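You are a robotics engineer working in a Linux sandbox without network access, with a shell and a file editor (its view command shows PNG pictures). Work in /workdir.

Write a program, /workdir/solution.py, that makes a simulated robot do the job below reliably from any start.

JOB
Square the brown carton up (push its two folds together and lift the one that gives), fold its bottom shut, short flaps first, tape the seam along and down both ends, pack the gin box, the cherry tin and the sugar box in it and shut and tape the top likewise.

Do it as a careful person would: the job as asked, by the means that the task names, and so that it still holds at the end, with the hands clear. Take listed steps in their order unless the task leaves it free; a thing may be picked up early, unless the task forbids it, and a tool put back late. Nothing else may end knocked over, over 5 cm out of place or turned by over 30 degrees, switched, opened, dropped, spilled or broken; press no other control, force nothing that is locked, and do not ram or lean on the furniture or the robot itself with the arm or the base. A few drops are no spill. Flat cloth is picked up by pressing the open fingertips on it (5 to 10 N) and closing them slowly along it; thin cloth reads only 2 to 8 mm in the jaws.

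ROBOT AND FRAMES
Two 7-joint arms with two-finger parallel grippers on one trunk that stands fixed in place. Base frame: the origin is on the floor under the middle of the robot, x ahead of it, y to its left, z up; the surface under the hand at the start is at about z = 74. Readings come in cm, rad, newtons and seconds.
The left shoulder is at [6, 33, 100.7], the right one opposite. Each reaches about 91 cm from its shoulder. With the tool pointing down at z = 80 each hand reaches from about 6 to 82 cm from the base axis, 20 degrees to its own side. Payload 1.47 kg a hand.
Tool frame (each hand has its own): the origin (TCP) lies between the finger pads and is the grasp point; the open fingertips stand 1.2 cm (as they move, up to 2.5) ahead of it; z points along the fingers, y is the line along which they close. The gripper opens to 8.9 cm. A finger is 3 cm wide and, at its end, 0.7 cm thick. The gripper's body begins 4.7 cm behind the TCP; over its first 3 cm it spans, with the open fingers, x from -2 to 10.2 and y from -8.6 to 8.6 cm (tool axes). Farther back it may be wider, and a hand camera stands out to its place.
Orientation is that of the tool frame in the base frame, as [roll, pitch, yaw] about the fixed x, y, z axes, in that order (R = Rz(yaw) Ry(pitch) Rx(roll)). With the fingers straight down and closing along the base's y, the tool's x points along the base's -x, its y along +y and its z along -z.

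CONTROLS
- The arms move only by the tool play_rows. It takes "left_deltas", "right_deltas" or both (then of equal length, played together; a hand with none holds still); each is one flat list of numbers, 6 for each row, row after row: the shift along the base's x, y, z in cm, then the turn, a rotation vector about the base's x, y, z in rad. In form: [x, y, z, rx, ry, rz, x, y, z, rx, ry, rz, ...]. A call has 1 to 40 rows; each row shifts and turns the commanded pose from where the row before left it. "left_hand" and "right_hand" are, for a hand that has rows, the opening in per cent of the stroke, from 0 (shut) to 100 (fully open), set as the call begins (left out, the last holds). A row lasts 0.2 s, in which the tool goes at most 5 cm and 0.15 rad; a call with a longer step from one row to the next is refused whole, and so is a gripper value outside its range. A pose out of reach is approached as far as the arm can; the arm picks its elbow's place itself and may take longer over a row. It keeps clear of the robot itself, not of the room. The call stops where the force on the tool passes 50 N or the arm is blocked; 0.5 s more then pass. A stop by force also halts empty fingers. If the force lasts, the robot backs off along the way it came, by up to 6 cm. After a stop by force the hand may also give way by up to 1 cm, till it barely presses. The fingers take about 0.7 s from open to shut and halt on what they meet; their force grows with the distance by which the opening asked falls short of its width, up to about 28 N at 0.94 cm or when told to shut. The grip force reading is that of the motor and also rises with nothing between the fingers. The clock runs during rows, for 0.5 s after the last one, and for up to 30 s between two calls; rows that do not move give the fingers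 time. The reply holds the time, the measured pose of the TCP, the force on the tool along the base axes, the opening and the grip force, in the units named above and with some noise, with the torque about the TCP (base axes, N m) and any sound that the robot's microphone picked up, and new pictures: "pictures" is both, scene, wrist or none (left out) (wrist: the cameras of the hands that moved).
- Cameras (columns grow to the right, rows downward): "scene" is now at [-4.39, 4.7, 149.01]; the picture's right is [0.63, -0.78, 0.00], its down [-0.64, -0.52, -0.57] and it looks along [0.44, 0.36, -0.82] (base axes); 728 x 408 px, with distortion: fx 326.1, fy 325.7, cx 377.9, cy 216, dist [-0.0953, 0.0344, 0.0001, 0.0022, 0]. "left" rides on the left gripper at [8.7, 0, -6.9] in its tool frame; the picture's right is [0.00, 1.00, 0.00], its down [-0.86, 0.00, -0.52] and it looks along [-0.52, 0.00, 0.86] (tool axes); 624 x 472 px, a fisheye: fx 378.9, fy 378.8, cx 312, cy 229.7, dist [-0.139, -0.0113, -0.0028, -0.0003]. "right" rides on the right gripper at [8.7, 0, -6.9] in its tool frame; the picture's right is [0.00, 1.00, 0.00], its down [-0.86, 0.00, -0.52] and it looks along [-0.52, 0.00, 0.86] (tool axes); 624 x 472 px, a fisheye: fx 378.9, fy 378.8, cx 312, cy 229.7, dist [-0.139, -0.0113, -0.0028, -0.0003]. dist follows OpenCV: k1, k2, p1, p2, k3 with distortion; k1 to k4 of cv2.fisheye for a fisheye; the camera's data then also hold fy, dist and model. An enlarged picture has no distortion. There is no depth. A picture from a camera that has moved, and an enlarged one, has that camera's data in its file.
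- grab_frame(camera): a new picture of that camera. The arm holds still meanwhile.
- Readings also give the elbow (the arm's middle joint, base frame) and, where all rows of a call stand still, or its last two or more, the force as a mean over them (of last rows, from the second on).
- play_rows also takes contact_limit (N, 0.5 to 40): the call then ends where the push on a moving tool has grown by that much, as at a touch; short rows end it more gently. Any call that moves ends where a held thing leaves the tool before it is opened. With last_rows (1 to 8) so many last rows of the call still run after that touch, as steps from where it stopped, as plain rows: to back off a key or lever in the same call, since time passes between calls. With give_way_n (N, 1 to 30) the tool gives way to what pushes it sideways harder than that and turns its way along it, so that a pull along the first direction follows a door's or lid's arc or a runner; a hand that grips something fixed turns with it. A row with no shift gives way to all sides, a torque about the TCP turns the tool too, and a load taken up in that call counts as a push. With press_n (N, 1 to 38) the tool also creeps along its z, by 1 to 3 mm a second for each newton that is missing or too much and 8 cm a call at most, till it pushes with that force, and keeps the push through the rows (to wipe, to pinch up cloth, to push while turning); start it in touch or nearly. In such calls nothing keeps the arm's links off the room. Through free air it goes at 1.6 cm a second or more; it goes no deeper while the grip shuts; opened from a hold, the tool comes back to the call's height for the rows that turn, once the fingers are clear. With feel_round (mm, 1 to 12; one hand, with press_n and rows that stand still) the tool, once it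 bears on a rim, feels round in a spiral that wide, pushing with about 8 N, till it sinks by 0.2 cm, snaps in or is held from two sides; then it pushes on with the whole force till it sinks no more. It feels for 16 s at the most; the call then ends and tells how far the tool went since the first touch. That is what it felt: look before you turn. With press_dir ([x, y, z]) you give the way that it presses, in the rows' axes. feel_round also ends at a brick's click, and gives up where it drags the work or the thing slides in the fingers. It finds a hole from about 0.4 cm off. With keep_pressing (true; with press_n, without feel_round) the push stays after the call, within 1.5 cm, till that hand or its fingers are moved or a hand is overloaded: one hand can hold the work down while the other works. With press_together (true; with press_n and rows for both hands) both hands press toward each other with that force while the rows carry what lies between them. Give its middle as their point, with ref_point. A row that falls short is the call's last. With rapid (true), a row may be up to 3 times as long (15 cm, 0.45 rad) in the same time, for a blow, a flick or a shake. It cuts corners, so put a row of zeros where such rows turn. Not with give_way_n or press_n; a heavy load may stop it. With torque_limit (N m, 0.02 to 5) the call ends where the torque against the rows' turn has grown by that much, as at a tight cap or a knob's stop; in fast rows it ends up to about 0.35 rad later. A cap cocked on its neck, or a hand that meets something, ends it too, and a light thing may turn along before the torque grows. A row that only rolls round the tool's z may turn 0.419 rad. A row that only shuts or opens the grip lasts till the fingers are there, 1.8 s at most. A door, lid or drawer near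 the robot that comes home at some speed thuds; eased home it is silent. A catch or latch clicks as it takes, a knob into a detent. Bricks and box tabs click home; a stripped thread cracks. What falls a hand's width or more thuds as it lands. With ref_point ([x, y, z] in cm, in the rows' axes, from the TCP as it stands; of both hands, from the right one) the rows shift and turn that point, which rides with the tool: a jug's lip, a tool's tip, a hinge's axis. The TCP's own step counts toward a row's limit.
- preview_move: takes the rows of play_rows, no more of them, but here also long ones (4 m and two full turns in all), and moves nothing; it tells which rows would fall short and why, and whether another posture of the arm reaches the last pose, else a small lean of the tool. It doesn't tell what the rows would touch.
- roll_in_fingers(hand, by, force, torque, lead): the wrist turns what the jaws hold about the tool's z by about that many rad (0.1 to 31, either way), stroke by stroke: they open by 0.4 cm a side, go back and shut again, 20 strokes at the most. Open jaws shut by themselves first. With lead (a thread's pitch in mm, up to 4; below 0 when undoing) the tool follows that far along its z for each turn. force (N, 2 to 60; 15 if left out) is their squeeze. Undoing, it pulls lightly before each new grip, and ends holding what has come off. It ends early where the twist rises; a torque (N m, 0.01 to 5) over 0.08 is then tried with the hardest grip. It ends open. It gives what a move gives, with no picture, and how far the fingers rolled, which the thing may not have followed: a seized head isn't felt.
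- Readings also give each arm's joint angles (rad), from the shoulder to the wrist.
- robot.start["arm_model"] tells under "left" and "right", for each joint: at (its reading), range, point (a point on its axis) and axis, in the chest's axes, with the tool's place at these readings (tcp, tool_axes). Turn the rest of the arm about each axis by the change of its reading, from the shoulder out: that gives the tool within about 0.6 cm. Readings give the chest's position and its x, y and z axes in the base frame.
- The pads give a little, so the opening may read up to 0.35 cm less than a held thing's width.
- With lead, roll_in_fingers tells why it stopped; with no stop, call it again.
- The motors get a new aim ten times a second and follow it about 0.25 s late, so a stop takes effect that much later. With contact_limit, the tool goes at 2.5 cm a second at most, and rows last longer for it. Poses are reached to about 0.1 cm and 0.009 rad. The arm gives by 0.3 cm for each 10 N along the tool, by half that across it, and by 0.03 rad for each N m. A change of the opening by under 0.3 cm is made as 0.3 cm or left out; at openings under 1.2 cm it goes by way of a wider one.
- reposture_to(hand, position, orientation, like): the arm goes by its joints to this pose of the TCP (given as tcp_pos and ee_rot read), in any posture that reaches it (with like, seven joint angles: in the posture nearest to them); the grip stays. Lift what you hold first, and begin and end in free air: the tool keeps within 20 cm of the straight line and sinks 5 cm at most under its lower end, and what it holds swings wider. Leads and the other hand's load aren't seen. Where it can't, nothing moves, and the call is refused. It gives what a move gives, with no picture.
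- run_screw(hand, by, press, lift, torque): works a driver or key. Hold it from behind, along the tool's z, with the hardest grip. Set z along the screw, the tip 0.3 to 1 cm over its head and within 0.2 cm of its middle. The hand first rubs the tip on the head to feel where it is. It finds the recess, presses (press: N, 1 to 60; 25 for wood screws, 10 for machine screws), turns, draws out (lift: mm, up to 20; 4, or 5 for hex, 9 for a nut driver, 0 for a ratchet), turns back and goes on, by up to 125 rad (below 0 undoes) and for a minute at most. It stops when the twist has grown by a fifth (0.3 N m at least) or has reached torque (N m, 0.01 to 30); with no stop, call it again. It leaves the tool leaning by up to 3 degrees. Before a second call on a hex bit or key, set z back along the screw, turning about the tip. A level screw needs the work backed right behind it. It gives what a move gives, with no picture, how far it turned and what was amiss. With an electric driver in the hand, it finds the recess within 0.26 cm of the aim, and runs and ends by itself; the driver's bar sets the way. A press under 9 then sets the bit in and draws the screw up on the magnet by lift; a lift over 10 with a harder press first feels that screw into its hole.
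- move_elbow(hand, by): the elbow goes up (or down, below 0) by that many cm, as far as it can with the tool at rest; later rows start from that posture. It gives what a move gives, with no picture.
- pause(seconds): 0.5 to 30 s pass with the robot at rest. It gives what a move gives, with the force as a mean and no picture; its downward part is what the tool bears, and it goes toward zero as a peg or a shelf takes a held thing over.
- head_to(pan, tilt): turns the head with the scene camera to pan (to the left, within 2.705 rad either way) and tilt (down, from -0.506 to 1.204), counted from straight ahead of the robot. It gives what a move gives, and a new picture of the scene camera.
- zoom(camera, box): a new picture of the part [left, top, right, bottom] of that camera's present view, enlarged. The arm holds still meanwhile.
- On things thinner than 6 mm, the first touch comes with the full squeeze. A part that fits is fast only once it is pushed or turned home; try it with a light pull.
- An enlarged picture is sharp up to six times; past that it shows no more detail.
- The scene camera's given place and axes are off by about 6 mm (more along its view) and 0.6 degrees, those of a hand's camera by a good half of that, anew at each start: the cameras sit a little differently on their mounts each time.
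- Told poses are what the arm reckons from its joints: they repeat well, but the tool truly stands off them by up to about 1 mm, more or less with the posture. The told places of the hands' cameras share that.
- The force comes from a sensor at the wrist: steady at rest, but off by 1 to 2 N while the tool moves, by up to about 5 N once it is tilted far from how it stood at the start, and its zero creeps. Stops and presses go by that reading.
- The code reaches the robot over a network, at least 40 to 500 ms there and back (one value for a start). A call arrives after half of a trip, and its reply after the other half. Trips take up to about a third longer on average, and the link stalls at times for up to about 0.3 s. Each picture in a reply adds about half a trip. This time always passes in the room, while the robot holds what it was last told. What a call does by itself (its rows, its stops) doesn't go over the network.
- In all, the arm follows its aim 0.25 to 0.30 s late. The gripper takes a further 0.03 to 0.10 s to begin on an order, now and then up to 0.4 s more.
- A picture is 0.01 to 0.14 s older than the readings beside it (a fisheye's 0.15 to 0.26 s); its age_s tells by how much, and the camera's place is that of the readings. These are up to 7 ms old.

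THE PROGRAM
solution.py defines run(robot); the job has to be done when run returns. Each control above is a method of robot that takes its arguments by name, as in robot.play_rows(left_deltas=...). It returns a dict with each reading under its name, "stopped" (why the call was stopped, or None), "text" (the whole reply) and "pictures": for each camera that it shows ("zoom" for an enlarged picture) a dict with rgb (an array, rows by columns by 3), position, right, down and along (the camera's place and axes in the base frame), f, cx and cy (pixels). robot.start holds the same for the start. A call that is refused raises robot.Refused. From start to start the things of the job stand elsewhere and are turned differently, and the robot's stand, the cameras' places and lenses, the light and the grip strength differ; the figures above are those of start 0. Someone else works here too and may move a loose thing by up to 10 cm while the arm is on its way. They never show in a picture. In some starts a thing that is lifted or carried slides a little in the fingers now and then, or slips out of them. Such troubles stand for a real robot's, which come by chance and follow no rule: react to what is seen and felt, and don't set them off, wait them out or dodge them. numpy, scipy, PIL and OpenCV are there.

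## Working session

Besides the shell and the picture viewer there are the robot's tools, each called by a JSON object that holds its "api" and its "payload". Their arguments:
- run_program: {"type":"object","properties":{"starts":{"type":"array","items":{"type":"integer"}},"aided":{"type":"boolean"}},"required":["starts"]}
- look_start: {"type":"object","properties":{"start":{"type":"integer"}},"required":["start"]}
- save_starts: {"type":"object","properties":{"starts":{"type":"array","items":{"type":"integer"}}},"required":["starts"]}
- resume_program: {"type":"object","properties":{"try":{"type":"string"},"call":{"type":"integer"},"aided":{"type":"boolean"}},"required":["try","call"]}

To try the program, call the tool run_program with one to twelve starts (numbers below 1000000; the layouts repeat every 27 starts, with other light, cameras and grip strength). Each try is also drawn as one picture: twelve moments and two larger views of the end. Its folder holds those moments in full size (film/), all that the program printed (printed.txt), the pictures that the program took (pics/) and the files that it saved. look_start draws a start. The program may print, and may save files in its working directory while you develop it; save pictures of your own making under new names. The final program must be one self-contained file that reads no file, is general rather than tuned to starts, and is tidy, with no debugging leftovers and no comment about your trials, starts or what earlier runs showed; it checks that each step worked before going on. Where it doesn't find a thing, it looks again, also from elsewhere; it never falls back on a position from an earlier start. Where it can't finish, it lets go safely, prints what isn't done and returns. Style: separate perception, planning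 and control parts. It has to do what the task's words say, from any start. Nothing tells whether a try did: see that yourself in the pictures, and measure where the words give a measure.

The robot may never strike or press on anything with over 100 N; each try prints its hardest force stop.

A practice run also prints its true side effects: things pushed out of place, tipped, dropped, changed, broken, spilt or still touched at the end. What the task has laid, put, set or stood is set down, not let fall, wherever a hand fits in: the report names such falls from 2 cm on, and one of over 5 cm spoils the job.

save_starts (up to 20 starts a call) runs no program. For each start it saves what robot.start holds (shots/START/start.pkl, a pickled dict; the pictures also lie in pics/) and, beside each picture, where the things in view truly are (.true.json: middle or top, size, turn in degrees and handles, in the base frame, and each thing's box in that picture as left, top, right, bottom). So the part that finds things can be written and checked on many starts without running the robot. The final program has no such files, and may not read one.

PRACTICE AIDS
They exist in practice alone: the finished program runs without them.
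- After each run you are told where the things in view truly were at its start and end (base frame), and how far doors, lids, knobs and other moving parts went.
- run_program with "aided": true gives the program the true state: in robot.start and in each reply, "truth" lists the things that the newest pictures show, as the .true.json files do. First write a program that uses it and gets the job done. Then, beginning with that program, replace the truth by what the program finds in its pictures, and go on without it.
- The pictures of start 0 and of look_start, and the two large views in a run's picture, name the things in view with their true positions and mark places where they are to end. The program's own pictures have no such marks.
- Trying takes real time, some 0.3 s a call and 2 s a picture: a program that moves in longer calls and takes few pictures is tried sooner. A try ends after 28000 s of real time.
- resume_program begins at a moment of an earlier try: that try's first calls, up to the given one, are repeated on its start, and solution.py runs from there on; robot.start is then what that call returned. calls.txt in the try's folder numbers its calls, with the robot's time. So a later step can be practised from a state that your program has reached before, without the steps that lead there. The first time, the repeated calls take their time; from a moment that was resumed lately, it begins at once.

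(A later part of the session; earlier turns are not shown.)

```bash
cd /workdir; cat src/p4_control.py; cat src/p2_arm.py
```

```text
# ================================================================ control

class Hands:
    """Moves the two hands and keeps track of the poses that they are told to hold."""

    def __init__(self, robot):
        self.robot, self.reply = robot, robot.start
        self.arms = {hand: Arm(robot.start, hand) for hand in HANDS}
        self.aim = {hand: self.pose(hand) for hand in HANDS}
        self.room = Room(front=20.0, left=max(45.0, self.pose('left')[0][1] + 10.5), leaflet=Spot(62, 15, 0))
        self.held, self.shut, self.sounds = dict.fromkeys(HANDS), dict.fromkeys(HANDS, False), ''

    def pose(self, hand):
        return (np.array(self.reply[hand + '_tcp_pos'], float),
                Rotation.from_euler('xyz', self.reply[hand + '_ee_rot']).as_matrix())

    def force(self, hand):
        return np.array(self.reply[hand + '_wrist_force'], float)

    def forces(self):
        return {hand: self.force(hand) for hand in HANDS}

    def squeeze(self, across, zero):
        """The lesser of the forces with which the two hands push toward each other."""
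        return min((self.force(hand) - zero[hand]) @ across * SIDES[hand] for hand in HANDS)

    def width(self, hand):
        return self.reply[hand + '_gripper_width']

    def joints(self, hand):
        return np.array(self.reply[hand + '_joint angles'], float)

    def balls(self, hands=HANDS, wider=1.0):
        """Balls that hold the arms as they stand."""
        groups = [group for hand in hands for group in self.arms[hand].balls(self.joints(hand)[None])]
        centres, radii = zip(*groups)
        return Balls(np.concatenate(centres, 1)[0], np.hstack(radii) + wider)

    def note(self, hand, name, load=LIGHT_LOAD):
        """Notes what the hand holds from now on."""
        self.held[hand], self.arms[hand].load = name, load

    def fits(self, hand, name, slack=0.0):
        least, most = GRIPS[name]
        return least - slack < self.width(hand) < most + slack

    def holds(self, hand):
        """The name of what the hand holds, unless that has slipped out."""
        if self.held[hand] and not self.fits(hand, self.held[hand], 0.4):
            self.note(hand, None)
        return self.held[hand]

    def heard(self, sound):
        """Whether the sound came since this was last asked."""
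        sounds, self.sounds = self.sounds, ''
        return sound in sounds

    def call(self, control, **arguments):
        try:
            self.reply = getattr(self.robot, control)(**arguments)
        except self.robot.Refused as refusal:
            raise Trouble(f'a move was refused: {refusal}')
        self.sounds += ' '.join(line for line in self.reply['text'].split('\n') if 'heard' in line)

    def wait(self, seconds):
        self.call('pause', seconds=seconds)

    def rows(self, ways, step, turn_step):
        """Cuts the ways into rows, as many for one hand as for the other; and gives the leg that each row is in."""
        now, rows, legs = dict(self.aim), {hand: [] for hand in ways}, []
        for leg, poses in enumerate(zip(*ways.values())):
            deltas = {hand: np.r_[pose[0] - now[hand][0], rotvec(pose[1] @ now[hand][1].T)]
                      for hand, pose in zip(ways, poses)}
            count = max(max(np.linalg.norm(d[:3]) / step, np.linalg.norm(d[3:]) / turn_step) for d in deltas.values())
            count = max(1, int(np.ceil(count - 1e-6)))
            legs += [leg] * count
            for hand, pose in zip(ways, poses):
                rows[hand] += [deltas[hand] / count] * count
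                now[hand] = pose
        return rows, legs

    def move(self, ways, step=3.0, turn_step=0.14, rest=0, grip=None, carrying=False, **options):
        """The hands go through their lists of poses in step. False if a touch ended the move."""
        for hand, way in ways.items():
            if self.arms[hand].would_touch(self.joints(hand), [self.aim[hand]] + way, self.room):
                raise Trouble(f'the {hand} arm has no room for its next move')
        rows, legs = self.rows(ways, step, turn_step)
        rows = {hand: np.array(r + [np.zeros(6)] * rest) for hand, r in rows.items()}
        for hand, width in (grip or {}).items():
            options[hand + '_hand'], self.shut[hand] = float(np.clip(width / STROKE * 100, 0, 100)), width == 0
        for first in range(0, len(legs) + rest, 40):
            part = {hand + '_deltas': r[first:first + 40].ravel().round(5).tolist() for hand, r in rows.items()}
            self.call('play_rows', **part, **options)
            stopped = self.reply['stopped'] or ('out of reach' if 'commanded pose' in self.reply['text'] else None)
            if not stopped:
                continue
            self.aim = {hand: self.pose(hand) for hand in HANDS}
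            log('STOP', self.reply['stopped'] or self.reply['text'][-400:]); show(self, 'at')
            if 'as much as was asked' in stopped:
                return False
            parted = re.search(r'row (\d+) \((\w+) hand\): the held thing left', stopped)
            if not parted or carrying or self.held[parted[2]]:
                raise Trouble(f'a move did not get to its end: {stopped}')
            # The fingers have only parted from card that they were pressing on.
            leg = legs[min(first + int(parted[1]), len(legs)) - 1]
            return self.move({hand: way[leg:] for hand, way in ways.items()}, step, turn_step, rest, **options)
        if any(gap(self.pose(hand), way[-1])[0] > 3.5 for hand, way in ways.items()):
            self.aim = {hand: self.pose(hand) for hand in HANDS}
            log('SOUND short', self.reply['text'], options); show(self, 'at')
            raise Trouble('a move has ended short')
        self.aim.update({hand: way[-1] for hand, way in ways.items()})
        return True

    def ease(self, ways, limit=8, slack=0.5, **options):
        """Goes slowly, and no further than to something that is in the way; that may lie slack from the end."""
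        if not self.move(ways, contact_limit=limit, **options):
            if max(gap(self.aim[hand], way[-1])[0] for hand, way in ways.items()) > slack:
                raise Trouble('something is in the way of a hand')

    def grip(self, hand, width):
        """Opens or shuts the fingers where they are; gives the opening that they reach."""
        self.move({hand: [self.aim[hand]]}, grip={hand: width}, rest=4)
        return self.width(hand)

    def take(self, hand, name, load=LIGHT_LOAD):
        """Shuts the fingers on the named thing; opens them again if it is not between them."""
        opening = self.width(hand)
        self.note(hand, name, load)
        self.grip(hand, 0)
        if not self.fits(hand, name):
            log('missed with', self.width(hand))
            self.release(hand, opening)
            raise Trouble(f'the {name} is not between the fingers')

    def release(self, hand, width):
        self.grip(hand, width)
        self.note(hand, None)

    def press(self, hands, way, force, reach, zero=None):
        """Steps along the way till each hand pushes with the force; gives how far each went."""
        zero, gone = zero or self.forces(), dict.fromkeys(hands, 0.0)
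        while True:
            missing = {hand: force + (self.force(hand) - zero[hand]) @ way for hand in hands}
            steps = {hand: min(lack / 28, 0.3) if lack > 1.5 else 0.0 for hand, lack in missing.items()}
            if not any(steps.values()):
                return gone
            gone = {hand: gone[hand] + steps[hand] for hand in hands}
            if max(gone.values()) > reach:
                raise Trouble('there was nothing to press on')
            self.move({hand: [shifted(self.aim[hand], way * steps[hand])] for hand in hands})

    def drag(self, ways, force):
        """Presses down with the force and goes along the level ways."""
        zero = self.forces()
        for poses in zip(*ways.values()):
            self.press(ways, -Z, force, 2.0, zero)
            self.move({hand: [(at_height(place, self.aim[hand][0][2]), tool)]
                       for hand, (place, tool) in zip(ways, poses)}, step=1.2)
            show(self, 'drag')

    def margin(self, ways):
        """The least free room (cm) that the arms have on the ways, each in its best posture."""
        return min(self.arms[hand].best_posture(way, self.room)[0] for hand, way in ways.items())

    def can_follow(self, hand, way):
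        """Whether the arm, as it stands, can follow the way in straight lines."""
        if self.arms[hand].follow(self.joints(hand)[None], [self.aim[hand]] + way, self.room)[0][0] < -1:
            return False
        rows = self.rows({hand: way}, np.inf, np.inf)[0][hand]
        return 'every row is in reach' in self.robot.preview_move(**{hand + '_deltas': np.ravel(rows).tolist()})['text']

    def reposture(self, hand, pose, posture):
        """Goes by the joints to the pose, in the posture; if the robot finds no way to that, in one of its choice."""
        goal = dict(hand=hand, position=pose[0].tolist(),
                    orientation=Rotation.from_matrix(pose[1]).as_euler('xyz').tolist())
        try:
            self.call('reposture_to', like=posture.tolist(), **goal)
        except Trouble:
            log('The posture was refused', hand, self.joints(hand), posture)
            self.call('reposture_to', **goal)
        self.aim[hand] = self.pose(hand)
        if self.reply['stopped']:
            raise Trouble(f'a move did not get to its end: {self.reply["stopped"]}')

    def swing(self, hand, way, obstacles):
        """Goes by the joints to the way's first pose, in a posture from which the whole way can be followed."""
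        obstacles = obstacles + [self.balls([other for other in HANDS if other != hand], -2)]
        route = plan_route(self.arms[hand], self.aim[hand], self.joints(hand), way, self.room, obstacles, STOPS[hand])
        for swing in route:
            swung(hand, swing.margin, swing.posture, len(route))
            if swing.margin < -3:
                raise Trouble(f'the {hand} arm has no posture for its next move')
            if gap(swing.start, self.aim[hand])[0] > 0.3:
                self.move({hand: [swing.start]}, step=4)
            for station in self.arms[hand].stations(self.joints(hand), swing.posture):
                self.reposture(hand, self.arms[hand].pose(station), station)
            self.reposture(hand, swing.end, swing.posture)
        if gap(self.aim[hand], way[0])[0] > 0.3:
            self.move({hand: way[:1]}, step=4)


class Roller:
    """Rolls the tape gun along marks with their forces, and learns from these how far off the roller is."""

    def __init__(self, hands, weights):
        self.hands, self.error = hands, np.zeros(3)
        self.weights = weights    # (the gun's axes, the force read in free air) for two leans

    def force(self, axes):
        (first, first_force), (last, last_force) = self.weights
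        share = (axes[2, 1] - first[2, 1]) / (last[2, 1] - first[2, 1])
        return self.hands.force('right') - first_force - (last_force - first_force) * share

    def run(self, marks, rest=0):
        self.hands.move(dict(right=[mark.pressing(self.error) for mark in marks]), step=0.8, turn_step=0.06, rest=rest)
        rolled(self, marks[-1])

    def feel(self, marks):
        """Stops at each mark till the roller presses as it should. False if it never did at one of them."""
        return all([any(self.adjust(mark) for _ in range(8)) for mark in marks])

    def adjust(self, mark):
        self.run([mark], rest=3)
        force = self.force(mark.axes)
        lack = mark.force - force @ mark.normal
        on_edge = abs(force @ np.cross(mark.normal, mark.axes[:, 2])) > 3
        off = 0.4 if on_edge else -0.7 * lack * (mark.normal @ gun_give(mark.axes) @ mark.normal)
        self.error = np.clip(self.error + mark.normal * off, -1.8, 1.8)
        return not on_edge and -0.4 * mark.force < lack < 0.15 * mark.force

    def climb(self, marks):
        """Goes up round an edge; there the direction of the force tells how high the roller is."""
        for mark in marks:
            for _ in range(4):
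                self.run([mark], rest=3)
                force = self.force(mark.axes)
                too_high = ROLLER_RADIUS * (unit(force) - mark.normal)[2] if np.linalg.norm(force) > 2.5 else 0.4
                self.error[2] -= 0.7 * too_high
                if abs(too_high) < 0.25:
                    break

# ================================================================ planning: free room and arm postures

@dataclass
class Bulk:
    """A box with rounded corners that stands on the table; it may lean toward its x by so many degrees."""
    spot: Spot
    half: tuple
    top: float
    rounding: float = 0.0
    lean: float = 0.0

    def distance(self, points):
        p = self.spot.local(points)
        out = np.abs(p @ turn(Y, self.lean)[:, :2]) - self.half
        aside = np.linalg.norm(np.maximum(out, 0), axis=-1) + np.minimum(out.max(-1), 0) - self.rounding
        return np.maximum(aside, p[..., 2] - self.top)


@dataclass
class Balls:
    centres: np.ndarray
    radii: np.ndarray
    top = 0.0    # there is no use in going over them

    def distance(self, points):
        return (np.linalg.norm(points[..., None, :] - self.centres, axis=-1) - self.radii).min(-1)


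def bulks(things):
    """What the goods and the tape gun take up where they lie."""
    out = []
    for name, spot in things.items():
        if name == GUN:
            roll, nose = (Spot(*spot.world(p)[:2], spot.yaw) for p in (ROLL, (16, -2.5, 0)))
            out += [Bulk(spot, (6.8, 1), 4.4), Bulk(roll, (0, 0), 5.7, 5.3), Bulk(nose, (9.5, 2.5), 5.9)]
        else:
            length, width, height = GOODS[name]
            rounding = width / 2 if length == width else 0
            out.append(Bulk(spot, (length / 2 - rounding, width / 2 - rounding), height, rounding))
    return out


def fixtures(room):
    """The leaflet, the window and the wall behind the table."""
    return [Bulk(Spot(*room.leaflet.world((6, 0, 0))[:2], room.leaflet.yaw), (6, LEAFLET + 1), 27, lean=25),
            Bulk(Spot(50, room.left + 50.5, 0), (150, 50), 200), Bulk(Spot(room.front + 119, 0, 0), (50, 200), 200)]


def clearance(points, obstacles):
    return min((bulk.distance(points).min() for bulk in obstacles), default=np.inf)


@dataclass
class Load:
    """What a hand holds, in its tool frame: balls round it (place, radius), and the side that may not point down."""
    balls: list
    top: np.ndarray


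LIGHT_LOAD = Load([], -Z)


class Arm:
    """Kinematics of one arm, on many postures at once."""

    def __init__(self, start, hand):
        model = start['arm_model'][hand]
        chest, origin = np.array(start['chest axes']).T, np.array(start['chest position'])
        self.rest = np.array(model['at'])
        self.low, self.high = np.array(model['range']).T
        self.points = np.array(model['point']) @ chest.T + origin
        self.axes = np.array([unit(a) for a in model['axis']]) @ chest.T
        self.tcp = chest @ model['tcp'] + origin
        tool = chest @ np.array(model['tool_axes']).T
        self.tool = frame(tool[:, 2], tool[:, 0])
        self.skew = [np.cross(np.eye(3), a) for a in self.axes]
        self.side, self.load = SIDES[hand], LIGHT_LOAD

    def forward(self, q):
        spin, shift = np.tile(np.eye(3), (len(q), 1, 1)), np.zeros((len(q), 3))
        points, axes = np.empty((2, len(q), 7, 3))
        for i, (point, skew) in enumerate(zip(self.points, self.skew)):
            points[:, i], axes[:, i] = spin @ point + shift, spin @ self.axes[i]
            d = (q[:, i] - self.rest[i])[:, None, None]
            spin = spin @ (np.eye(3) + np.sin(d) * skew + (1 - np.cos(d)) * (skew @ skew))
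            shift = points[:, i] - spin @ point
        return spin @ self.tcp + shift, spin @ self.tool, points, axes

    def solve(self, pose, q, rounds):
        """Least joint motion to the pose; gives the postures and how far each falls short."""
        for _ in range(rounds):
            p, tool, points, axes = self.forward(q)
            miss = np.hstack([(pose[0] - p) / 30, rotvec(pose[1] @ tool.transpose(0, 2, 1))])
            jt = np.concatenate([np.cross(axes, p[:, None] - points) / 30, axes], axis=2)
            step = (jt @ np.linalg.solve(jt.transpose(0, 2, 1) @ jt + 1e-4 * np.eye(6), miss[..., None]))[..., 0]
            step *= 0.3 / np.maximum(np.abs(step).max(1, keepdims=True), 0.3)
            q = np.clip(q + step, self.low, self.high)
        return q, 30 * np.abs(miss).max(1)

    def balls(self, q):
        """Centres and radii of balls that hold the links, and of those that hold the hand."""
        p, tool, points, axes = self.forward(q)
        shoulder, upper, elbow, wrist = (points[:, i] for i in (1, 2, 3, 4))
        fore = wrist + axes[:, 4] * np.sum(axes[:, 4] * (elbow - wrist), 1, keepdims=True)
        out = axes[:, 3] * self.side    # the forearm is cranked to this side
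        links = [(elbow + out * 7, 6), (fore + (wrist - fore) * 0.27 + out * 7, 6), (elbow - out * 2, 6)]
        links += [(upper, 7), ((shoulder + upper) / 2, 8)]
        links += [(wrist + axes[:, 5] * s, 5.5) for s in (-3.5, 3.5)]
        links += [(fore + (wrist - fore) * s, 6) for s in (0.25, 0.5, 0.75)]
        links += [(p - tool[:, :, 2] * s, 5) for s in (22, 27)]
        parts = [((0, 3, 0), 2.5), ((0, -3, 0), 2.5), ((0, 5.5, -6), 3.2), ((0, -5.5, -6), 3.2),
                 ((8.5, 0, -7.5), 3.2), ((-3, 0, -16), 5), ((0, 0, -12), 5)]
        hand = [(p + tool @ np.array(place, float), r) for place, r in parts + self.load.balls]
        return [(np.stack([c for c, _ in group], 1), np.array([r for _, r in group])) for group in (links, hand)]

    def clearance(self, q, obstacles):
        """Free room (cm) between each posture and the obstacles."""
        return np.min([(bulk.distance(centres) - radii).min(1)
                       for centres, radii in self.balls(q) for bulk in obstacles], 0)

    def margin(self, q, room):
        """Free room (cm) round each posture. Joint limits and singular postures count in; a near touch counts extra."""
        (links, radii), (hand, hand_radii) = self.balls(q)
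        every, all_radii = np.concatenate([links, hand], 1), np.r_[radii, hand_radii]
        fixed = np.min([bulk.distance(every) for bulk in fixtures(room)], 0) - all_radii + 0.5
        mast = np.hypot(every[..., 0] + 8, every[..., 1]) - all_radii - 6
        table = links[..., 2] - radii - TABLE - 6
        limits = 25 * np.minimum(q - self.low, self.high - q)
        stretch = 25 * (q[:, 3:4] - 0.35)
        singular = 12 * (np.hypot(np.sin(q[:, 1:2]), np.cos(q[:, 2:3])) - 0.25)
        upset = 25 * (self.forward(q)[1][:, 2:] @ self.load.top + 0.25)
        near = fixed + 3 * np.minimum(fixed - 1.5, 0)
        return np.concatenate([near, mast, table, limits, stretch, singular, upset], 1).min(1)

    def trace(self, q, way):
        """The postures that each of q passes through on the way's straight lines, and how far they fall short."""
        for a, b in zip(way, way[1:]):
            distance, angle = gap(a, b)
            count = int(max(distance / 3, angle / 0.12)) + 1
            for k in range(1, count + 1):
                q, short = self.solve(between(a, b, k / count), q, 3)
                yield q, short

    def follow(self, q, way, room):
        """The least margin while each posture follows the way, and where it ends."""
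        worst = self.margin(q, room)
        for after, short in self.trace(q, way):
            calm, q = 15 * (0.6 - np.abs(after - q).max(1)), after
            worst = np.minimum.reduce([worst, calm, np.where(short > 0.3, -20 - short, self.margin(q, room))])
        return worst, q

    def would_touch(self, q, way, room):
        """Whether the arm would run into one of the fixtures if it followed the way from the posture."""
        free = self.clearance(np.vstack([q] + [after for after, _ in self.trace(q[None], way)]), fixtures(room))
        return free.min() < min(-0.3, free[0] - 0.1)

    def postures(self, pose):
        """Postures that reach the pose, with the elbow in many places."""
        toward = np.radians(bearing(pose[0] - pose[1][:, 2] * 25 - self.points[0]))
        seeds = [[toward + swing, pitch, -swing, 1.8, 0, 1.2, roll] for swing in np.linspace(-1.2, 1.2, 7)
                 for pitch in (-0.4, 0.5) for roll in (-2, 0, 2)]
        q, short = self.solve(pose, np.array(seeds), 40)
        overturned = q[np.abs(q[:, 4]) > 2]
        if len(overturned):
            righted = overturned * (1, 1, 1, 1, 1, -1, 1) - np.pi * np.sign(overturned) * (0, 0, 0, 0, 1, 0, 1)
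            q, short = self.solve(pose, np.vstack([q, righted]), 20)
        return q[short < 0.05]

    def pose(self, q):
        place, tool, _, _ = self.forward(q[None])
        return place[0], tool[0]

    def strays(self, start, end):
        """Whether the tool leaves the straight line by more than the robot allows, if the joints turn evenly."""
        path = self.forward(np.linspace(start, end, 20))[0]
        aside = np.linalg.norm(path - np.linspace(path[0], path[-1], 20), axis=1).max()
        return aside > 16 or min(path[0, 2], path[-1, 2]) - path[:, 2].min() > 3.5

    def stations(self, start, end):
        """Postures between the two, so close that the robot takes no way of its own from one to the next."""
        for count in range(1, 7):
            q = np.linspace(start, end, count + 1)
            if not any(self.strays(a, b) for a, b in zip(q, q[1:])):
                break
        return q[1:-1]

    def best_posture(self, way, room, now=None, obstacles=()):
        """The posture at the way's first pose that leaves most room: on the way, and on the swing to it from now."""
        q = self.postures(way[0])
        if not len(q):
            return -99.0, -99.0, None
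        on_way, last = self.follow(q, way, room)
        on_swing = np.full(len(q), np.inf)
        # Plain postures are preferred; an upright upper arm leaves open which way the robot turns it.
        cost = np.abs(q[:, [2, 4]]) @ (1.0, 0.4) + 3 * (np.abs(q[:, 2]) > 2.2) + 2 * (np.abs(q[:, 1]) < 0.12)
        cost += np.abs(last[:, 4]) > 2
        if now is not None:
            allowed = max(0.0, 3 - self.margin(now[None], room)[0])
            for share in np.linspace(0.06, 0.94, 15):
                passing = now + (q - now) * share
                on_swing = np.minimum.reduce([on_swing, self.margin(passing, room) + allowed,
                                              self.clearance(passing, obstacles)])
            cost += 0.1 * np.abs(q - now).sum(1)
        least = np.minimum(on_way, on_swing)
        best = np.argmax(np.minimum(least, 6) + np.minimum(least - 2, 0) - cost)
        return on_way[best], on_swing[best], q[best]
```

```bash
cd /workdir; cat src/p1_see.py; cat src/p6_run.py
```

```text
# ================================================================ perception

class View:
    """A picture with its camera. fix (shift, turn; in the mount's axes) corrects the camera's told place;
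    edges are the x of the table's front edge and the y of its left one."""

    def __init__(self, picture, fix, edges, mount=None):
        self.rgb = cv2.GaussianBlur(picture['rgb'].astype(np.float32), (0, 0), 0.7)
        axes = np.array([picture[k] for k in ('right', 'down', 'along')], float).T
        self.mount = axes if mount is None else mount
        self.place = np.array(picture['position'], float) + self.mount @ fix[:3]
        self.axes = Rotation.from_rotvec(self.mount @ fix[3:]).as_matrix() @ axes
        self.focal = np.array([picture['f'], picture.get('fy', picture['f'])])
        self.middle = np.array([picture['cx'], picture['cy']]) - 0.5
        self.dist, self.fisheye = picture.get('dist'), picture.get('model') == 'fisheye'
        self.front, left = edges
        table = plane(self.front + np.arange(2, 47, 0.5), left - np.arange(2, 81, 0.5), TABLE)
        self.grey = table_grey(self.colours(table))

    def project(self, points):
        x, y, z = np.moveaxis((np.asarray(points, float) - self.place) @ self.axes, -1, 0)
        k = self.dist
        if self.fisheye:
            r = np.hypot(x, y) + 1e-9
            t = np.arctan2(r, z)
            scale = np.where(t < 1.0, t * np.polyval([k[3], k[2], k[1], k[0], 1], t * t), 9) / r
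            u, v = x * scale, y * scale
        else:
            u, v = x / np.maximum(z, 1e-3), y / np.maximum(z, 1e-3)
            if k is not None:
                r2 = u * u + v * v
                g = np.polyval([k[4], k[1], k[0], 1], r2)
                u, v = (u * g + 2 * k[2] * u * v + k[3] * (r2 + 2 * u * u),
                        v * g + k[2] * (r2 + 2 * v * v) + 2 * k[3] * u * v)
        return np.stack([u, v], -1) * self.focal + self.middle

    def at_level(self, points, z):
        """Where the lines of sight through the points reach the height z."""
        sight = points - self.place
        return self.place + sight * ((z - self.place[2]) / sight[..., 2:])

    def colours(self, points):
        """The colours at a grid of points; NaN outside the picture."""
        pixels = np.clip(self.project(points), -9, 9999).astype(np.float32)
        return cv2.remap(self.rgb, pixels[..., 0], pixels[..., 1], cv2.INTER_LINEAR, borderValue=(np.nan,) * 3)


def plane(xs, ys, z):
    return np.stack([*np.meshgrid(xs, ys, indexing='ij'), np.full((len(xs), len(ys)), z)], -1)


def table_grey(colours):
    """The table's colour: the commonest of the nearly colourless ones."""
    c = colours.reshape(-1, 3)
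    c = c[np.isfinite(c[:, 0])]
    c = c[(c.min(1) > 0.72 * c.max(1)) & (c.max(1) > 40) & (c.max(1) < 215)]
    if len(c) < 50:
        return np.full(3, 110.0)
    return np.median(c, 0)


def shades(colours, grey):
    """Hue (degrees), saturation and brightness, all against the table's grey."""
    return np.moveaxis(cv2.cvtColor(np.nan_to_num(colours / grey).astype(np.float32), cv2.COLOR_RGB2HSV), -1, 0)


def block(size, centre):
    signs = np.array([[i, j, k] for i in (-1, 1) for j in (-1, 1) for k in (-1, 1)])
    return np.asarray(centre, float) + signs * np.asarray(size) / 2


def drum(radius, height, centre):
    return np.array([centre + heading(a) * radius + Z * s * height / 2 for a in range(0, 360, 18) for s in (-1, 1)])


@dataclass
class Spot:
    """Where a thing stands on the table; its own x axis points along yaw (degrees)."""
    x: float
    y: float
    yaw: float

    @property
    def foot(self):
        return np.array([self.x, self.y, TABLE])

    @property
    def along(self):
        return heading(self.yaw)

    @property
    def across(self):
        return heading(self.yaw + 90)

    def world(self, points):
        return self.foot + np.asarray(points, float) @ np.array([self.along, self.across, Z])

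    def local(self, points):
        return (points - self.foot) @ np.array([self.along, self.across, Z]).T

    def toward(self, other, share):
        return Spot(self.x + (other.x - self.x) * share, self.y + (other.y - self.y) * share,
                    self.yaw + (other.yaw - self.yaw) * share)

    def distance(self, other):
        return float(np.hypot(self.x - other.x, self.y - other.y))


@dataclass
class Shape:
    """A thing's convex parts in its own frame, and its colours: (hue from, hue to, saturation from, to)."""
    parts: list
    colours: list
    period: float = 180.0

    @property
    def points(self):
        return np.vstack(self.parts)

    def likeness(self, colours, grey):
        """From 1 where a pixel has the thing's colour to -1 where it has not; 0 where it is too dark to tell."""
        hue, saturation, value = shades(colours, grey)
        like = np.full(hue.shape, -1.0, np.float32)
        for low, high, pale, deep in self.colours:
            inside = ((high - low) / 2 - np.abs(wrap(hue - (low + high) / 2))) / 4
            like = np.maximum(like, np.minimum.reduce([inside, (saturation / pale - 1) * 2, (deep - saturation) * 20]))
        return np.minimum(like, 1) * np.clip((value - 0.22) / 0.15, 0, 1)


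class Gun(Shape):
    """The tape gun in one of its stances: with its axes, and its handle's middle that high over the table."""

    def __init__(self, axes, height, parts):
        super().__init__([part @ axes.T + Z * height for part in parts], [TAPE, RED], 360)
        self.axes, self.height = axes, height


CARD, TAPE, RED = (18, 48, 0.24, 0.85), (20, 45, 0.56, 2), (-20, 14, 0.4, 2)
GOODS = {'gin box': (12.5, 5.5, 3.4), 'sugar box': (8.5, 5.0, 3.5), 'cherry tin': (5.6, 5.6, 4.0)}
GUN, ROLL = 'tape gun', np.array([12.95, 2.57, 0.35])    # places on the gun count from its handle's middle
HUB, HUB_RADIUS = np.array([12.7, 2.57, 2.75]), 3.63     # the top of the roll's hub
GUN_PARTS = [drum(5.3, 4.8, ROLL), block((13, 2.0, 3.0), (0.3, 0, 0))]
RIGHT_SIDE_UP = Gun(np.eye(3), 2.9, GUN_PARTS)
ON_EDGE = Gun(turn(Y, 48) @ turn(X, -90), 16.7, GUN_PARTS)    # standing on its roll and its roller
ON_SIDE = Gun(turn(Y, -7) @ turn(X, 90), 1.8, GUN_PARTS)      # standing on its handle and its roller
# On the gun's wrong side, a steel plate hides all but the handle and a segment of the roll.
UPTURNED = Gun(turn(X, 180), 2.8, [GUN_PARTS[0][GUN_PARTS[0][:, 1] > 3.3], block((11.6, 2.0, 3.0), (-0.4, 0, 0))])
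SHAPES = {
    'gin box': Shape([block(GOODS['gin box'], Z * 1.7)], [(80, 190, 0.09, 2), (42, 84, 0.2, 2)]),
    'sugar box': Shape([block(GOODS['sugar box'], Z * 1.75)], [(205, 250, 0.2, 2)]),
    'cherry tin': Shape([drum(2.8, 4.0, Z * 2)], [(-35, 20, 0.18, 2), (14, 45, 0.3, 2)], 1),
    GUN: RIGHT_SIDE_UP,
}

FOLD, WALL = 20.0, 16.0                           # from the flat carton's middle to each fold; a short wall's length
LONG, SHORT, FLAP, SKIN = 12.2, 8.2, 8.0, 0.18    # middle to the end and side walls, a flap, half the card
SHORT_HINGE, LONG_HINGE = 4.7, 5.1                # from the carton's middle toward an open end
# Where the carton's long axis, short axis and the end being worked on point, as seen from its spot.
LYING, CROSSWISE = np.array([Y, -Z, -X]).T, np.array([Y, -X, Z]).T
LENGTHWISE, ON_END = np.eye(3), np.array([Z, Y, -X]).T
# How far an end's flaps are bent inward: the left and the right short one, the left and the right long one.
OPEN, SHORTS_FOLDED, ONE_LONG_FOLDED = (0, 0, 0, 0), (90, 90, 0, 0), (90, 90, 0, 49)
FOLDED, SHUT = (90, 90, 49, 49), (90, 90, 90, 90)


class Sleeve(Shape):
    """The carton before it is square, with its short walls raised by the angle. Its spot is where it would lie flat."""

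    def __init__(self, angle):
        rise = WALL * np.array([0, -cos(angle), sin(angle)])
        wall = block((26.1, 2 * FOLD - WALL, 0.35), (0, WALL / 2, 0.28))
        super().__init__([np.vstack([wall, wall + rise])], [CARD])
        self.angle = angle


FLAT = Sleeve(2)


class Carton(Shape):
    """The squared carton in a stance, with the flaps of the end being worked on and those of its other end."""

    def __init__(self, stance, flaps, other_flaps):
        parts = [block((2 * (LONG + SKIN), 2 * (SHORT + SKIN), 2 * LONG_HINGE), np.zeros(3))]
        walls = [(X * side * LONG, Y * SHORT, SHORT_HINGE) for side in (1, -1)]
        walls += [(Y * side * SHORT, X * LONG, LONG_HINGE) for side in (1, -1)]
        for end, angles in ((Z, flaps), (-Z, other_flaps)):
            for (wall, edge, hinge), angle in zip(walls, angles):
                out = unit(wall)
                reach, face = end * cos(angle) - out * sin(angle), end * sin(angle) + out * cos(angle)
                parts.append(wall + end * hinge + reach * FLAP / 2
                             + block((2, FLAP, 2 * SKIN), np.zeros(3)) @ np.array([edge, reach, face]))
        parts = [part @ stance.T for part in parts]
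        self.height = -min(part[:, 2].min() for part in parts)
        super().__init__([part + Z * self.height for part in parts], [CARD])
        self.stance, self.flaps, self.other_flaps = stance, flaps, other_flaps
        self.half = np.abs(stance) @ (LONG, SHORT, LONG_HINGE)
        self.top = self.height + LONG_HINGE + SKIN    # of the shut flaps

    def middle(self, spot):
        return spot.foot + Z * self.height

    def with_flaps(self, flaps):
        return Carton(self.stance, flaps, self.other_flaps)


class Outline:
    """Compares a shape's outline with what one picture shows round a spot."""

    def __init__(self, view, shape, near, reach, hidden):
        points = shape.points
        self.shape, self.view, self.eye = shape, view, view.place
        self.middle = near.world((points.min(0) + points.max(0)) / 2)
        self.axes = frame(self.middle - self.eye, Y if abs(unit(self.middle - self.eye)[1]) < 0.8 else X)
        self.depth = np.linalg.norm(self.middle - self.eye)
        half = 0.62 * np.linalg.norm(np.ptp(points, axis=0)) + reach
        self.size = 280
        self.scale = self.size / 2 / half
        steps = (np.arange(self.size) - self.size / 2) / self.scale
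        self.grid = self.middle + steps[None, :, None] * self.axes[:, 0] + steps[:, None, None] * self.axes[:, 1]
        colours = view.colours(self.grid)
        self.like = shape.likeness(colours, view.grey)
        discs = np.zeros(self.like.shape, np.uint8)
        for centre, radius in zip(hidden.centres, hidden.radii) if hidden else ():
            depth = (centre - self.eye) @ self.axes[:, 2]
            if radius < depth < self.depth:
                cv2.circle(discs, tuple(self.pixels(centre).astype(int).tolist()),
                           int(radius * self.scale * self.depth / depth), 1, -1)
        self.hidden = ((discs > 0) & (self.like < 0)) | np.isnan(colours[..., 0])
        floor = view.at_level(self.grid, TABLE)[..., 0] < view.front - 1
        self.like[self.hidden | (floor & (self.like > 0))] = 0

    def pixels(self, points):
        p = (points - self.eye) @ self.axes
        return p[..., :2] / np.maximum(p[..., 2:], 1.0) * self.depth * self.scale + self.size / 2

    def mask(self, spot):
        mask = np.zeros(self.like.shape, np.uint8)
        for part in self.shape.parts:
            hull = cv2.convexHull((self.pixels(spot.world(part)) * 16).round().astype(np.int32))
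            cv2.fillConvexPoly(mask, hull, 255, cv2.LINE_AA, 4)
        return mask

    def score(self, spot):
        return float(self.mask(spot).ravel() @ self.like.ravel()) / 255 / self.scale ** 2

    def quality(self, spot):
        """The share of the outline's inside that has the thing's colour, less that of a rim round it."""
        mask = self.mask(spot) > 127
        rim = ndimage.binary_dilation(mask, iterations=max(2, int(self.scale))) & ~ndimage.binary_dilation(mask)
        seen = np.abs(self.like) > 0.3
        if (mask & seen).sum() < 0.3 * mask.sum() or not (rim & seen).any():
            return 0.0
        return float((self.like[mask & seen] > 0).mean() - 0.5 * (self.like[rim & seen] > 0).mean())

    def best_shift(self, spot, reach):
        """The spot moved, by up to reach, to where its outline holds most of the thing's colour."""
        mask = (self.mask(spot) / 255).astype(np.float32)
        sums = cv2.filter2D(self.like, -1, mask, anchor=(self.size // 2,) * 2, borderType=cv2.BORDER_CONSTANT)
        moves = (self.view.at_level(self.grid, self.middle[2]) - self.middle)[..., :2]
        sums[np.linalg.norm(moves, axis=-1) > reach] = -np.inf
        dx, dy = moves[np.unravel_index(np.argmax(sums), sums.shape)]
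        return Spot(spot.x + dx, spot.y + dy, spot.yaw)


@dataclass
class Match:
    shape: Shape
    spot: Spot
    quality: float    # 1 where the outline fits perfectly
    cover: float      # how much of the picture it explains
    hidden: float     # the share of the outline that is behind the arms or outside the picture
    kept: float       # the cover at the spot where the search began, as a share of that at this one

    def weight(self):
        return self.cover * (1 + self.quality)


def fit(view, shape, near, reach, swing, hidden=None):
    """The spot within reach (cm) and swing (degrees) of near at which the shape explains the view best."""
    wide, swing = Outline(view, shape, near, reach, hidden), min(swing, shape.period / 2)
    spot = max((wide.best_shift(Spot(near.x, near.y, near.yaw + a), reach)
                for a in np.linspace(-swing, swing, 2 * int(swing / 9) + 1)), key=wide.score)
    for scale in (1.0, 0.3):
        outline, start = Outline(view, shape, spot, 2.0, hidden), np.array([spot.x, spot.y, spot.yaw])
        simplex = start + np.vstack([np.zeros(3), np.diag([1, 1, 5])]) * scale
        spot = Spot(*optimize.minimize(lambda v: -outline.score(Spot(*v)), start, method='Nelder-Mead',
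                                       options=dict(initial_simplex=simplex, xatol=0.02, fatol=0.01)).x)
    return Match(shape, spot, outline.quality(spot), cover=outline.score(spot) / outline.depth ** 2,
                 hidden=np.average(outline.hidden, weights=outline.mask(spot) + 1e-6),
                 kept=wide.score(near) / max(wide.score(spot), 1))


def share_seen(view, name, spot, height):
    """The share of a good's top that shows its colours, if it stands at the spot, that high over the table."""
    length, width, tall = GOODS[name]
    top = plane(np.linspace(-0.35, 0.35, 12) * length, np.linspace(-0.35, 0.35, 12) * width, height + tall)
    colours = Shape([], SHAPES[name].colours[:1])
    return float((colours.likeness(view.colours(spot.world(top)), view.grey) > 0).mean())


def taped_share(view, shape, spot):
    """The shares of the seam, and of the near wall just under it, that are deeper in colour than the card beside."""
    def share(track):
        points = spot.world([[(along, across, z) for across in (-6, -5, 5, 6, -1, 0, 1)] for along, z in track])
        saturation = shades(view.colours(points), view.grey)[1]
        log('tape contrast', np.median(saturation[:, 4:], 1) - np.median(saturation[:, :4], 1))
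        return float((np.median(saturation[:, 4:], 1) - np.median(saturation[:, :4], 1) > 0.08).mean())
    return (share([(along, shape.top) for along in range(-11, 12, 2)]),
            share([(-LONG - SKIN, shape.top - depth) for depth in (1.5, 2.2, 2.9, 3.6)]))


def hub_offset(view, handle, axes):
    """How far off (cm) the red hub in the tape roll is seen, if the gun has this handle place and these axes."""
    rims = np.array([[HUB + heading(angle) * (HUB_RADIUS + off) for angle in range(0, 360, 10)]
                     for off in (-0.7, -0.3, -0.1, 0.1, 0.3, 0.7)])

    def contrast(offset):
        red, green, blue = np.moveaxis(view.colours(handle + (rims + offset) @ axes.T), -1, 0)
        yellow = (green - blue) / (red + 5)
        return np.nansum(yellow[3:] - yellow[:3])
    rough = max((np.array([x, 0, z]) for x in np.arange(-3, 3.1, 0.5) for z in np.arange(-5, 2.1, 0.5)), key=contrast)
    return optimize.minimize(lambda offset: -contrast(offset), rough, method='Nelder-Mead',
                             options=dict(initial_simplex=rough + 0.4 * np.eye(4, 3), xatol=0.02)).x


def depth_error(view, gun):
    """How much nearer to the lying tape gun the camera is than it is told to be, by the size of the hub."""
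    axes = turn(Z, gun.yaw)
    return -(axes @ hub_offset(view, gun.world(Z * RIGHT_SIDE_UP.height), axes)) @ view.axes[:, 2]


@dataclass
class Room:
    front: float     # x of the table's front edge
    left: float      # y of the table's left edge; the window stands just beyond it
    leaflet: Spot    # the middle of the foot of the leaflet, which stands at the back

    @property
    def back(self):
        return self.leaflet.x - LEAFLET * abs(sin(self.leaflet.yaw))


LEAFLET = 22.0    # half its width


def largest(mask):
    labels = ndimage.label(mask)[0]
    return labels == 1 + np.argmax(np.bincount(labels.ravel(), minlength=2)[1:])


def find_room(view):
    """The table's front and left edges and the foot of the leaflet, from the head camera."""
    xs, ys = np.arange(12, 112, 0.25), np.arange(-40, 75, 0.25)
    _, saturation, value = shades(view.colours(plane(xs, ys, TABLE)), view.grey)
    table = largest(ndimage.binary_opening((saturation < 0.14) & (value > 0.72) & (value < 1.45), iterations=2))
    if table.sum() < 15000:
        raise Trouble('the table is not to be seen')
    front = float(np.percentile(xs[table.argmax(0)][table.any(0)], 25))
    rows = table[(xs > front + 2) & (xs < front + 45)]
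    left = float(np.percentile(ys[::-1][rows[:, ::-1].argmax(1)][rows.any(1)], 75))
    paper = (saturation < 0.25) & (value > 1.4) & (xs[:, None] > front + 25) & (ys < left - 6) & (ys > left - 80)
    paper = largest(ndimage.binary_opening(paper))
    if paper.sum() < 600:
        raise Trouble('the back of the table is not to be seen')
    edge = np.column_stack([xs[paper.argmax(0)], ys])[paper.any(0)]

    def foot(yaw):
        depth = edge @ heading(yaw)[:2]
        return edge[depth < np.percentile(depth, 5) + 0.6]
    yaw = max(range(-30, 31), key=lambda yaw: len(foot(yaw)))
    return Room(front, left, Spot(*(foot(yaw).min(0) + foot(yaw).max(0)) / 2, yaw))


def search(view, shape, xs, ys):
    """Where, within the given stretch of the table, the shape's main part shows best by its main colour."""
    part = shape.parts[0]
    size, middle = np.ptp(part, axis=0), part.mean(0)
    xs, ys = np.arange(*xs, 0.4), np.arange(*ys, 0.4)
    like = Shape([part], shape.colours[:1]).likeness(view.colours(plane(xs, ys, TABLE + middle[2])), view.grey)
    like = ndimage.gaussian_filter(like, size[:2].min() / 0.4 / 3, mode='constant', cval=-1)
    i, j = np.unravel_index(np.argmax(like), like.shape)
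    return Spot(xs[i] - middle[0], ys[j] - middle[1], 0.0)


def middle_of(name, spot):
    return spot.world(SHAPES[name].points.mean(0))


def search_handle(view, room):
    """The middle and the line of the reddest bar on the table."""
    xs, ys = np.arange(room.front - 12, room.front + 55, 0.5), np.arange(room.left - 100, room.left - 20, 0.5)
    red = np.nan_to_num(view.colours(plane(xs, ys, TABLE + 3)) / view.grey) @ (1, -2, 1)
    offsets, yaws, sums = plane(*[np.arange(-7, 7.1, 0.5)] * 2, 0), range(0, 180, 10), []
    for yaw in yaws:
        along, across = np.abs(offsets @ heading(yaw)), np.abs(offsets @ heading(yaw + 90))
        bar, sides = (along < 5.5) & (across < 1), (along < 5.5) & (across > 2.3) & (across < 3.5)
        sums.append(cv2.filter2D(red, -1, bar / bar.sum() - sides / sides.sum()))
    k, i, j = np.unravel_index(np.argmax(sums), np.shape(sums))
    return Spot(xs[i], ys[j], yaws[k])


def find_thing(view, name, room, further=0):
    """Searches for the tape gun, which may lie any way round; or for a good, on the left or so much further in."""
    if name == GUN:
        bar = search_handle(view, room)
        ways_round = [Spot(bar.x, bar.y, wrap(bar.yaw + half_turn)) for half_turn in (0, 180)]
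        on_table = [spot for spot in ways_round if spot.world(X * 10)[0] > room.front] or ways_round
        return max((fit(view, shape, spot, 3, 10) for shape in (SHAPES[GUN], UPTURNED) for spot in on_table),
                   key=lambda match: match.cover)
    near = search(view, SHAPES[name], (room.front, room.front + 50), (room.left - 42 - further, room.left))
    return fit(view, SHAPES[name], near, 6, 90)


def calibrate(sightings, depth_errors):
    """The cameras' mount errors, from (camera, view, thing, point) sightings of the same things,
    and from measures of the right camera's error along its view."""
    cameras, things = ('scene',) + HANDS, sorted({s[2] for s in sightings})
    spread = np.array([[0.6] * 3 + [0.011] * 3] + [[0.3, 0.3, 0.45] + [0.006] * 3] * 2)

    def misses(v):
        fixes, places = v[:18].reshape(3, 6) * spread, v[18:].reshape(-1, 2)
        out = []
        for camera, view, thing, point in sightings:
            fix = fixes[cameras.index(camera)]
            eye = view.place + view.mount @ fix[:3]
            ray = Rotation.from_rotvec(view.mount @ fix[3:]).apply(point - view.place)
            miss = ((eye + ray * (point[2] - eye[2]) / ray[2])[:2] - places[things.index(thing)]) / 0.15
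            out.append(miss / (1 + miss @ miss / 4) ** 0.25)
        return np.concatenate(out + [(fixes[2, 2] - np.array(depth_errors)) / 0.08, v[:18]])

    first = {thing: point[:2] for _, _, thing, point in sightings}
    found = optimize.least_squares(misses, np.concatenate([np.zeros(18)] + [first[thing] for thing in things]))
    return dict(zip(cameras, found.x[:18].reshape(3, 6) * spread))


class Eyes:
    """Takes pictures, with the cameras' mount errors taken out."""

    def __init__(self, robot):
        self.robot = robot
        self.fix = {camera: np.zeros(6) for camera in ('scene',) + HANDS}
        self.wide, self.edges = None, (38.0, 46.0)    # till the table has been found
        self.head_poses = cycle([(0.2, 0.9), (0.4, 0.8), (0.0, 1.0)])

    def turn_head(self):
        """Points the head at the table, each time a little differently."""
        pan, tilt = next(self.head_poses)
        self.wide = self.robot.head_to(pan=pan, tilt=tilt)['pictures']['scene']

    def head(self, points=None):
        """What the head camera sees now; enlarged round the points, if any are given."""
        if points is None:
            self.wide = self.robot.grab_frame(camera='scene')['pictures']['scene']
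        wide = View(self.wide, self.fix['scene'], self.edges)
        if points is None:
            return wide
        pixels = np.clip(wide.project(points), 0, wide.rgb.shape[1::-1])
        box = [int(v) for v in (*pixels.min(0), *pixels.max(0))]
        zoom = self.robot.zoom(camera='scene', box=box)['pictures']['zoom']
        return View(zoom, self.fix['scene'], self.edges, wide.mount)

    def wrist(self, hand):
        return View(self.robot.grab_frame(camera=hand)['pictures'][hand], self.fix[hand], self.edges)

def run(robot):
    job = Job(robot)
    parts = job.parts()
    undone = [name for name, _ in parts]
    for name, steps in parts:
        try:
            for step in steps:
                job.achieve(step)
            undone.remove(name)
        except Exception as trouble:
            print(f'Giving up {name}: {trouble}.')
            job.let_go()
            if steps != [job.return_gun]:
                break
    print(f'Not done: {"; ".join(undone)}.' if undone else 'The carton is packed, and taped at its bottom and its top.')
```

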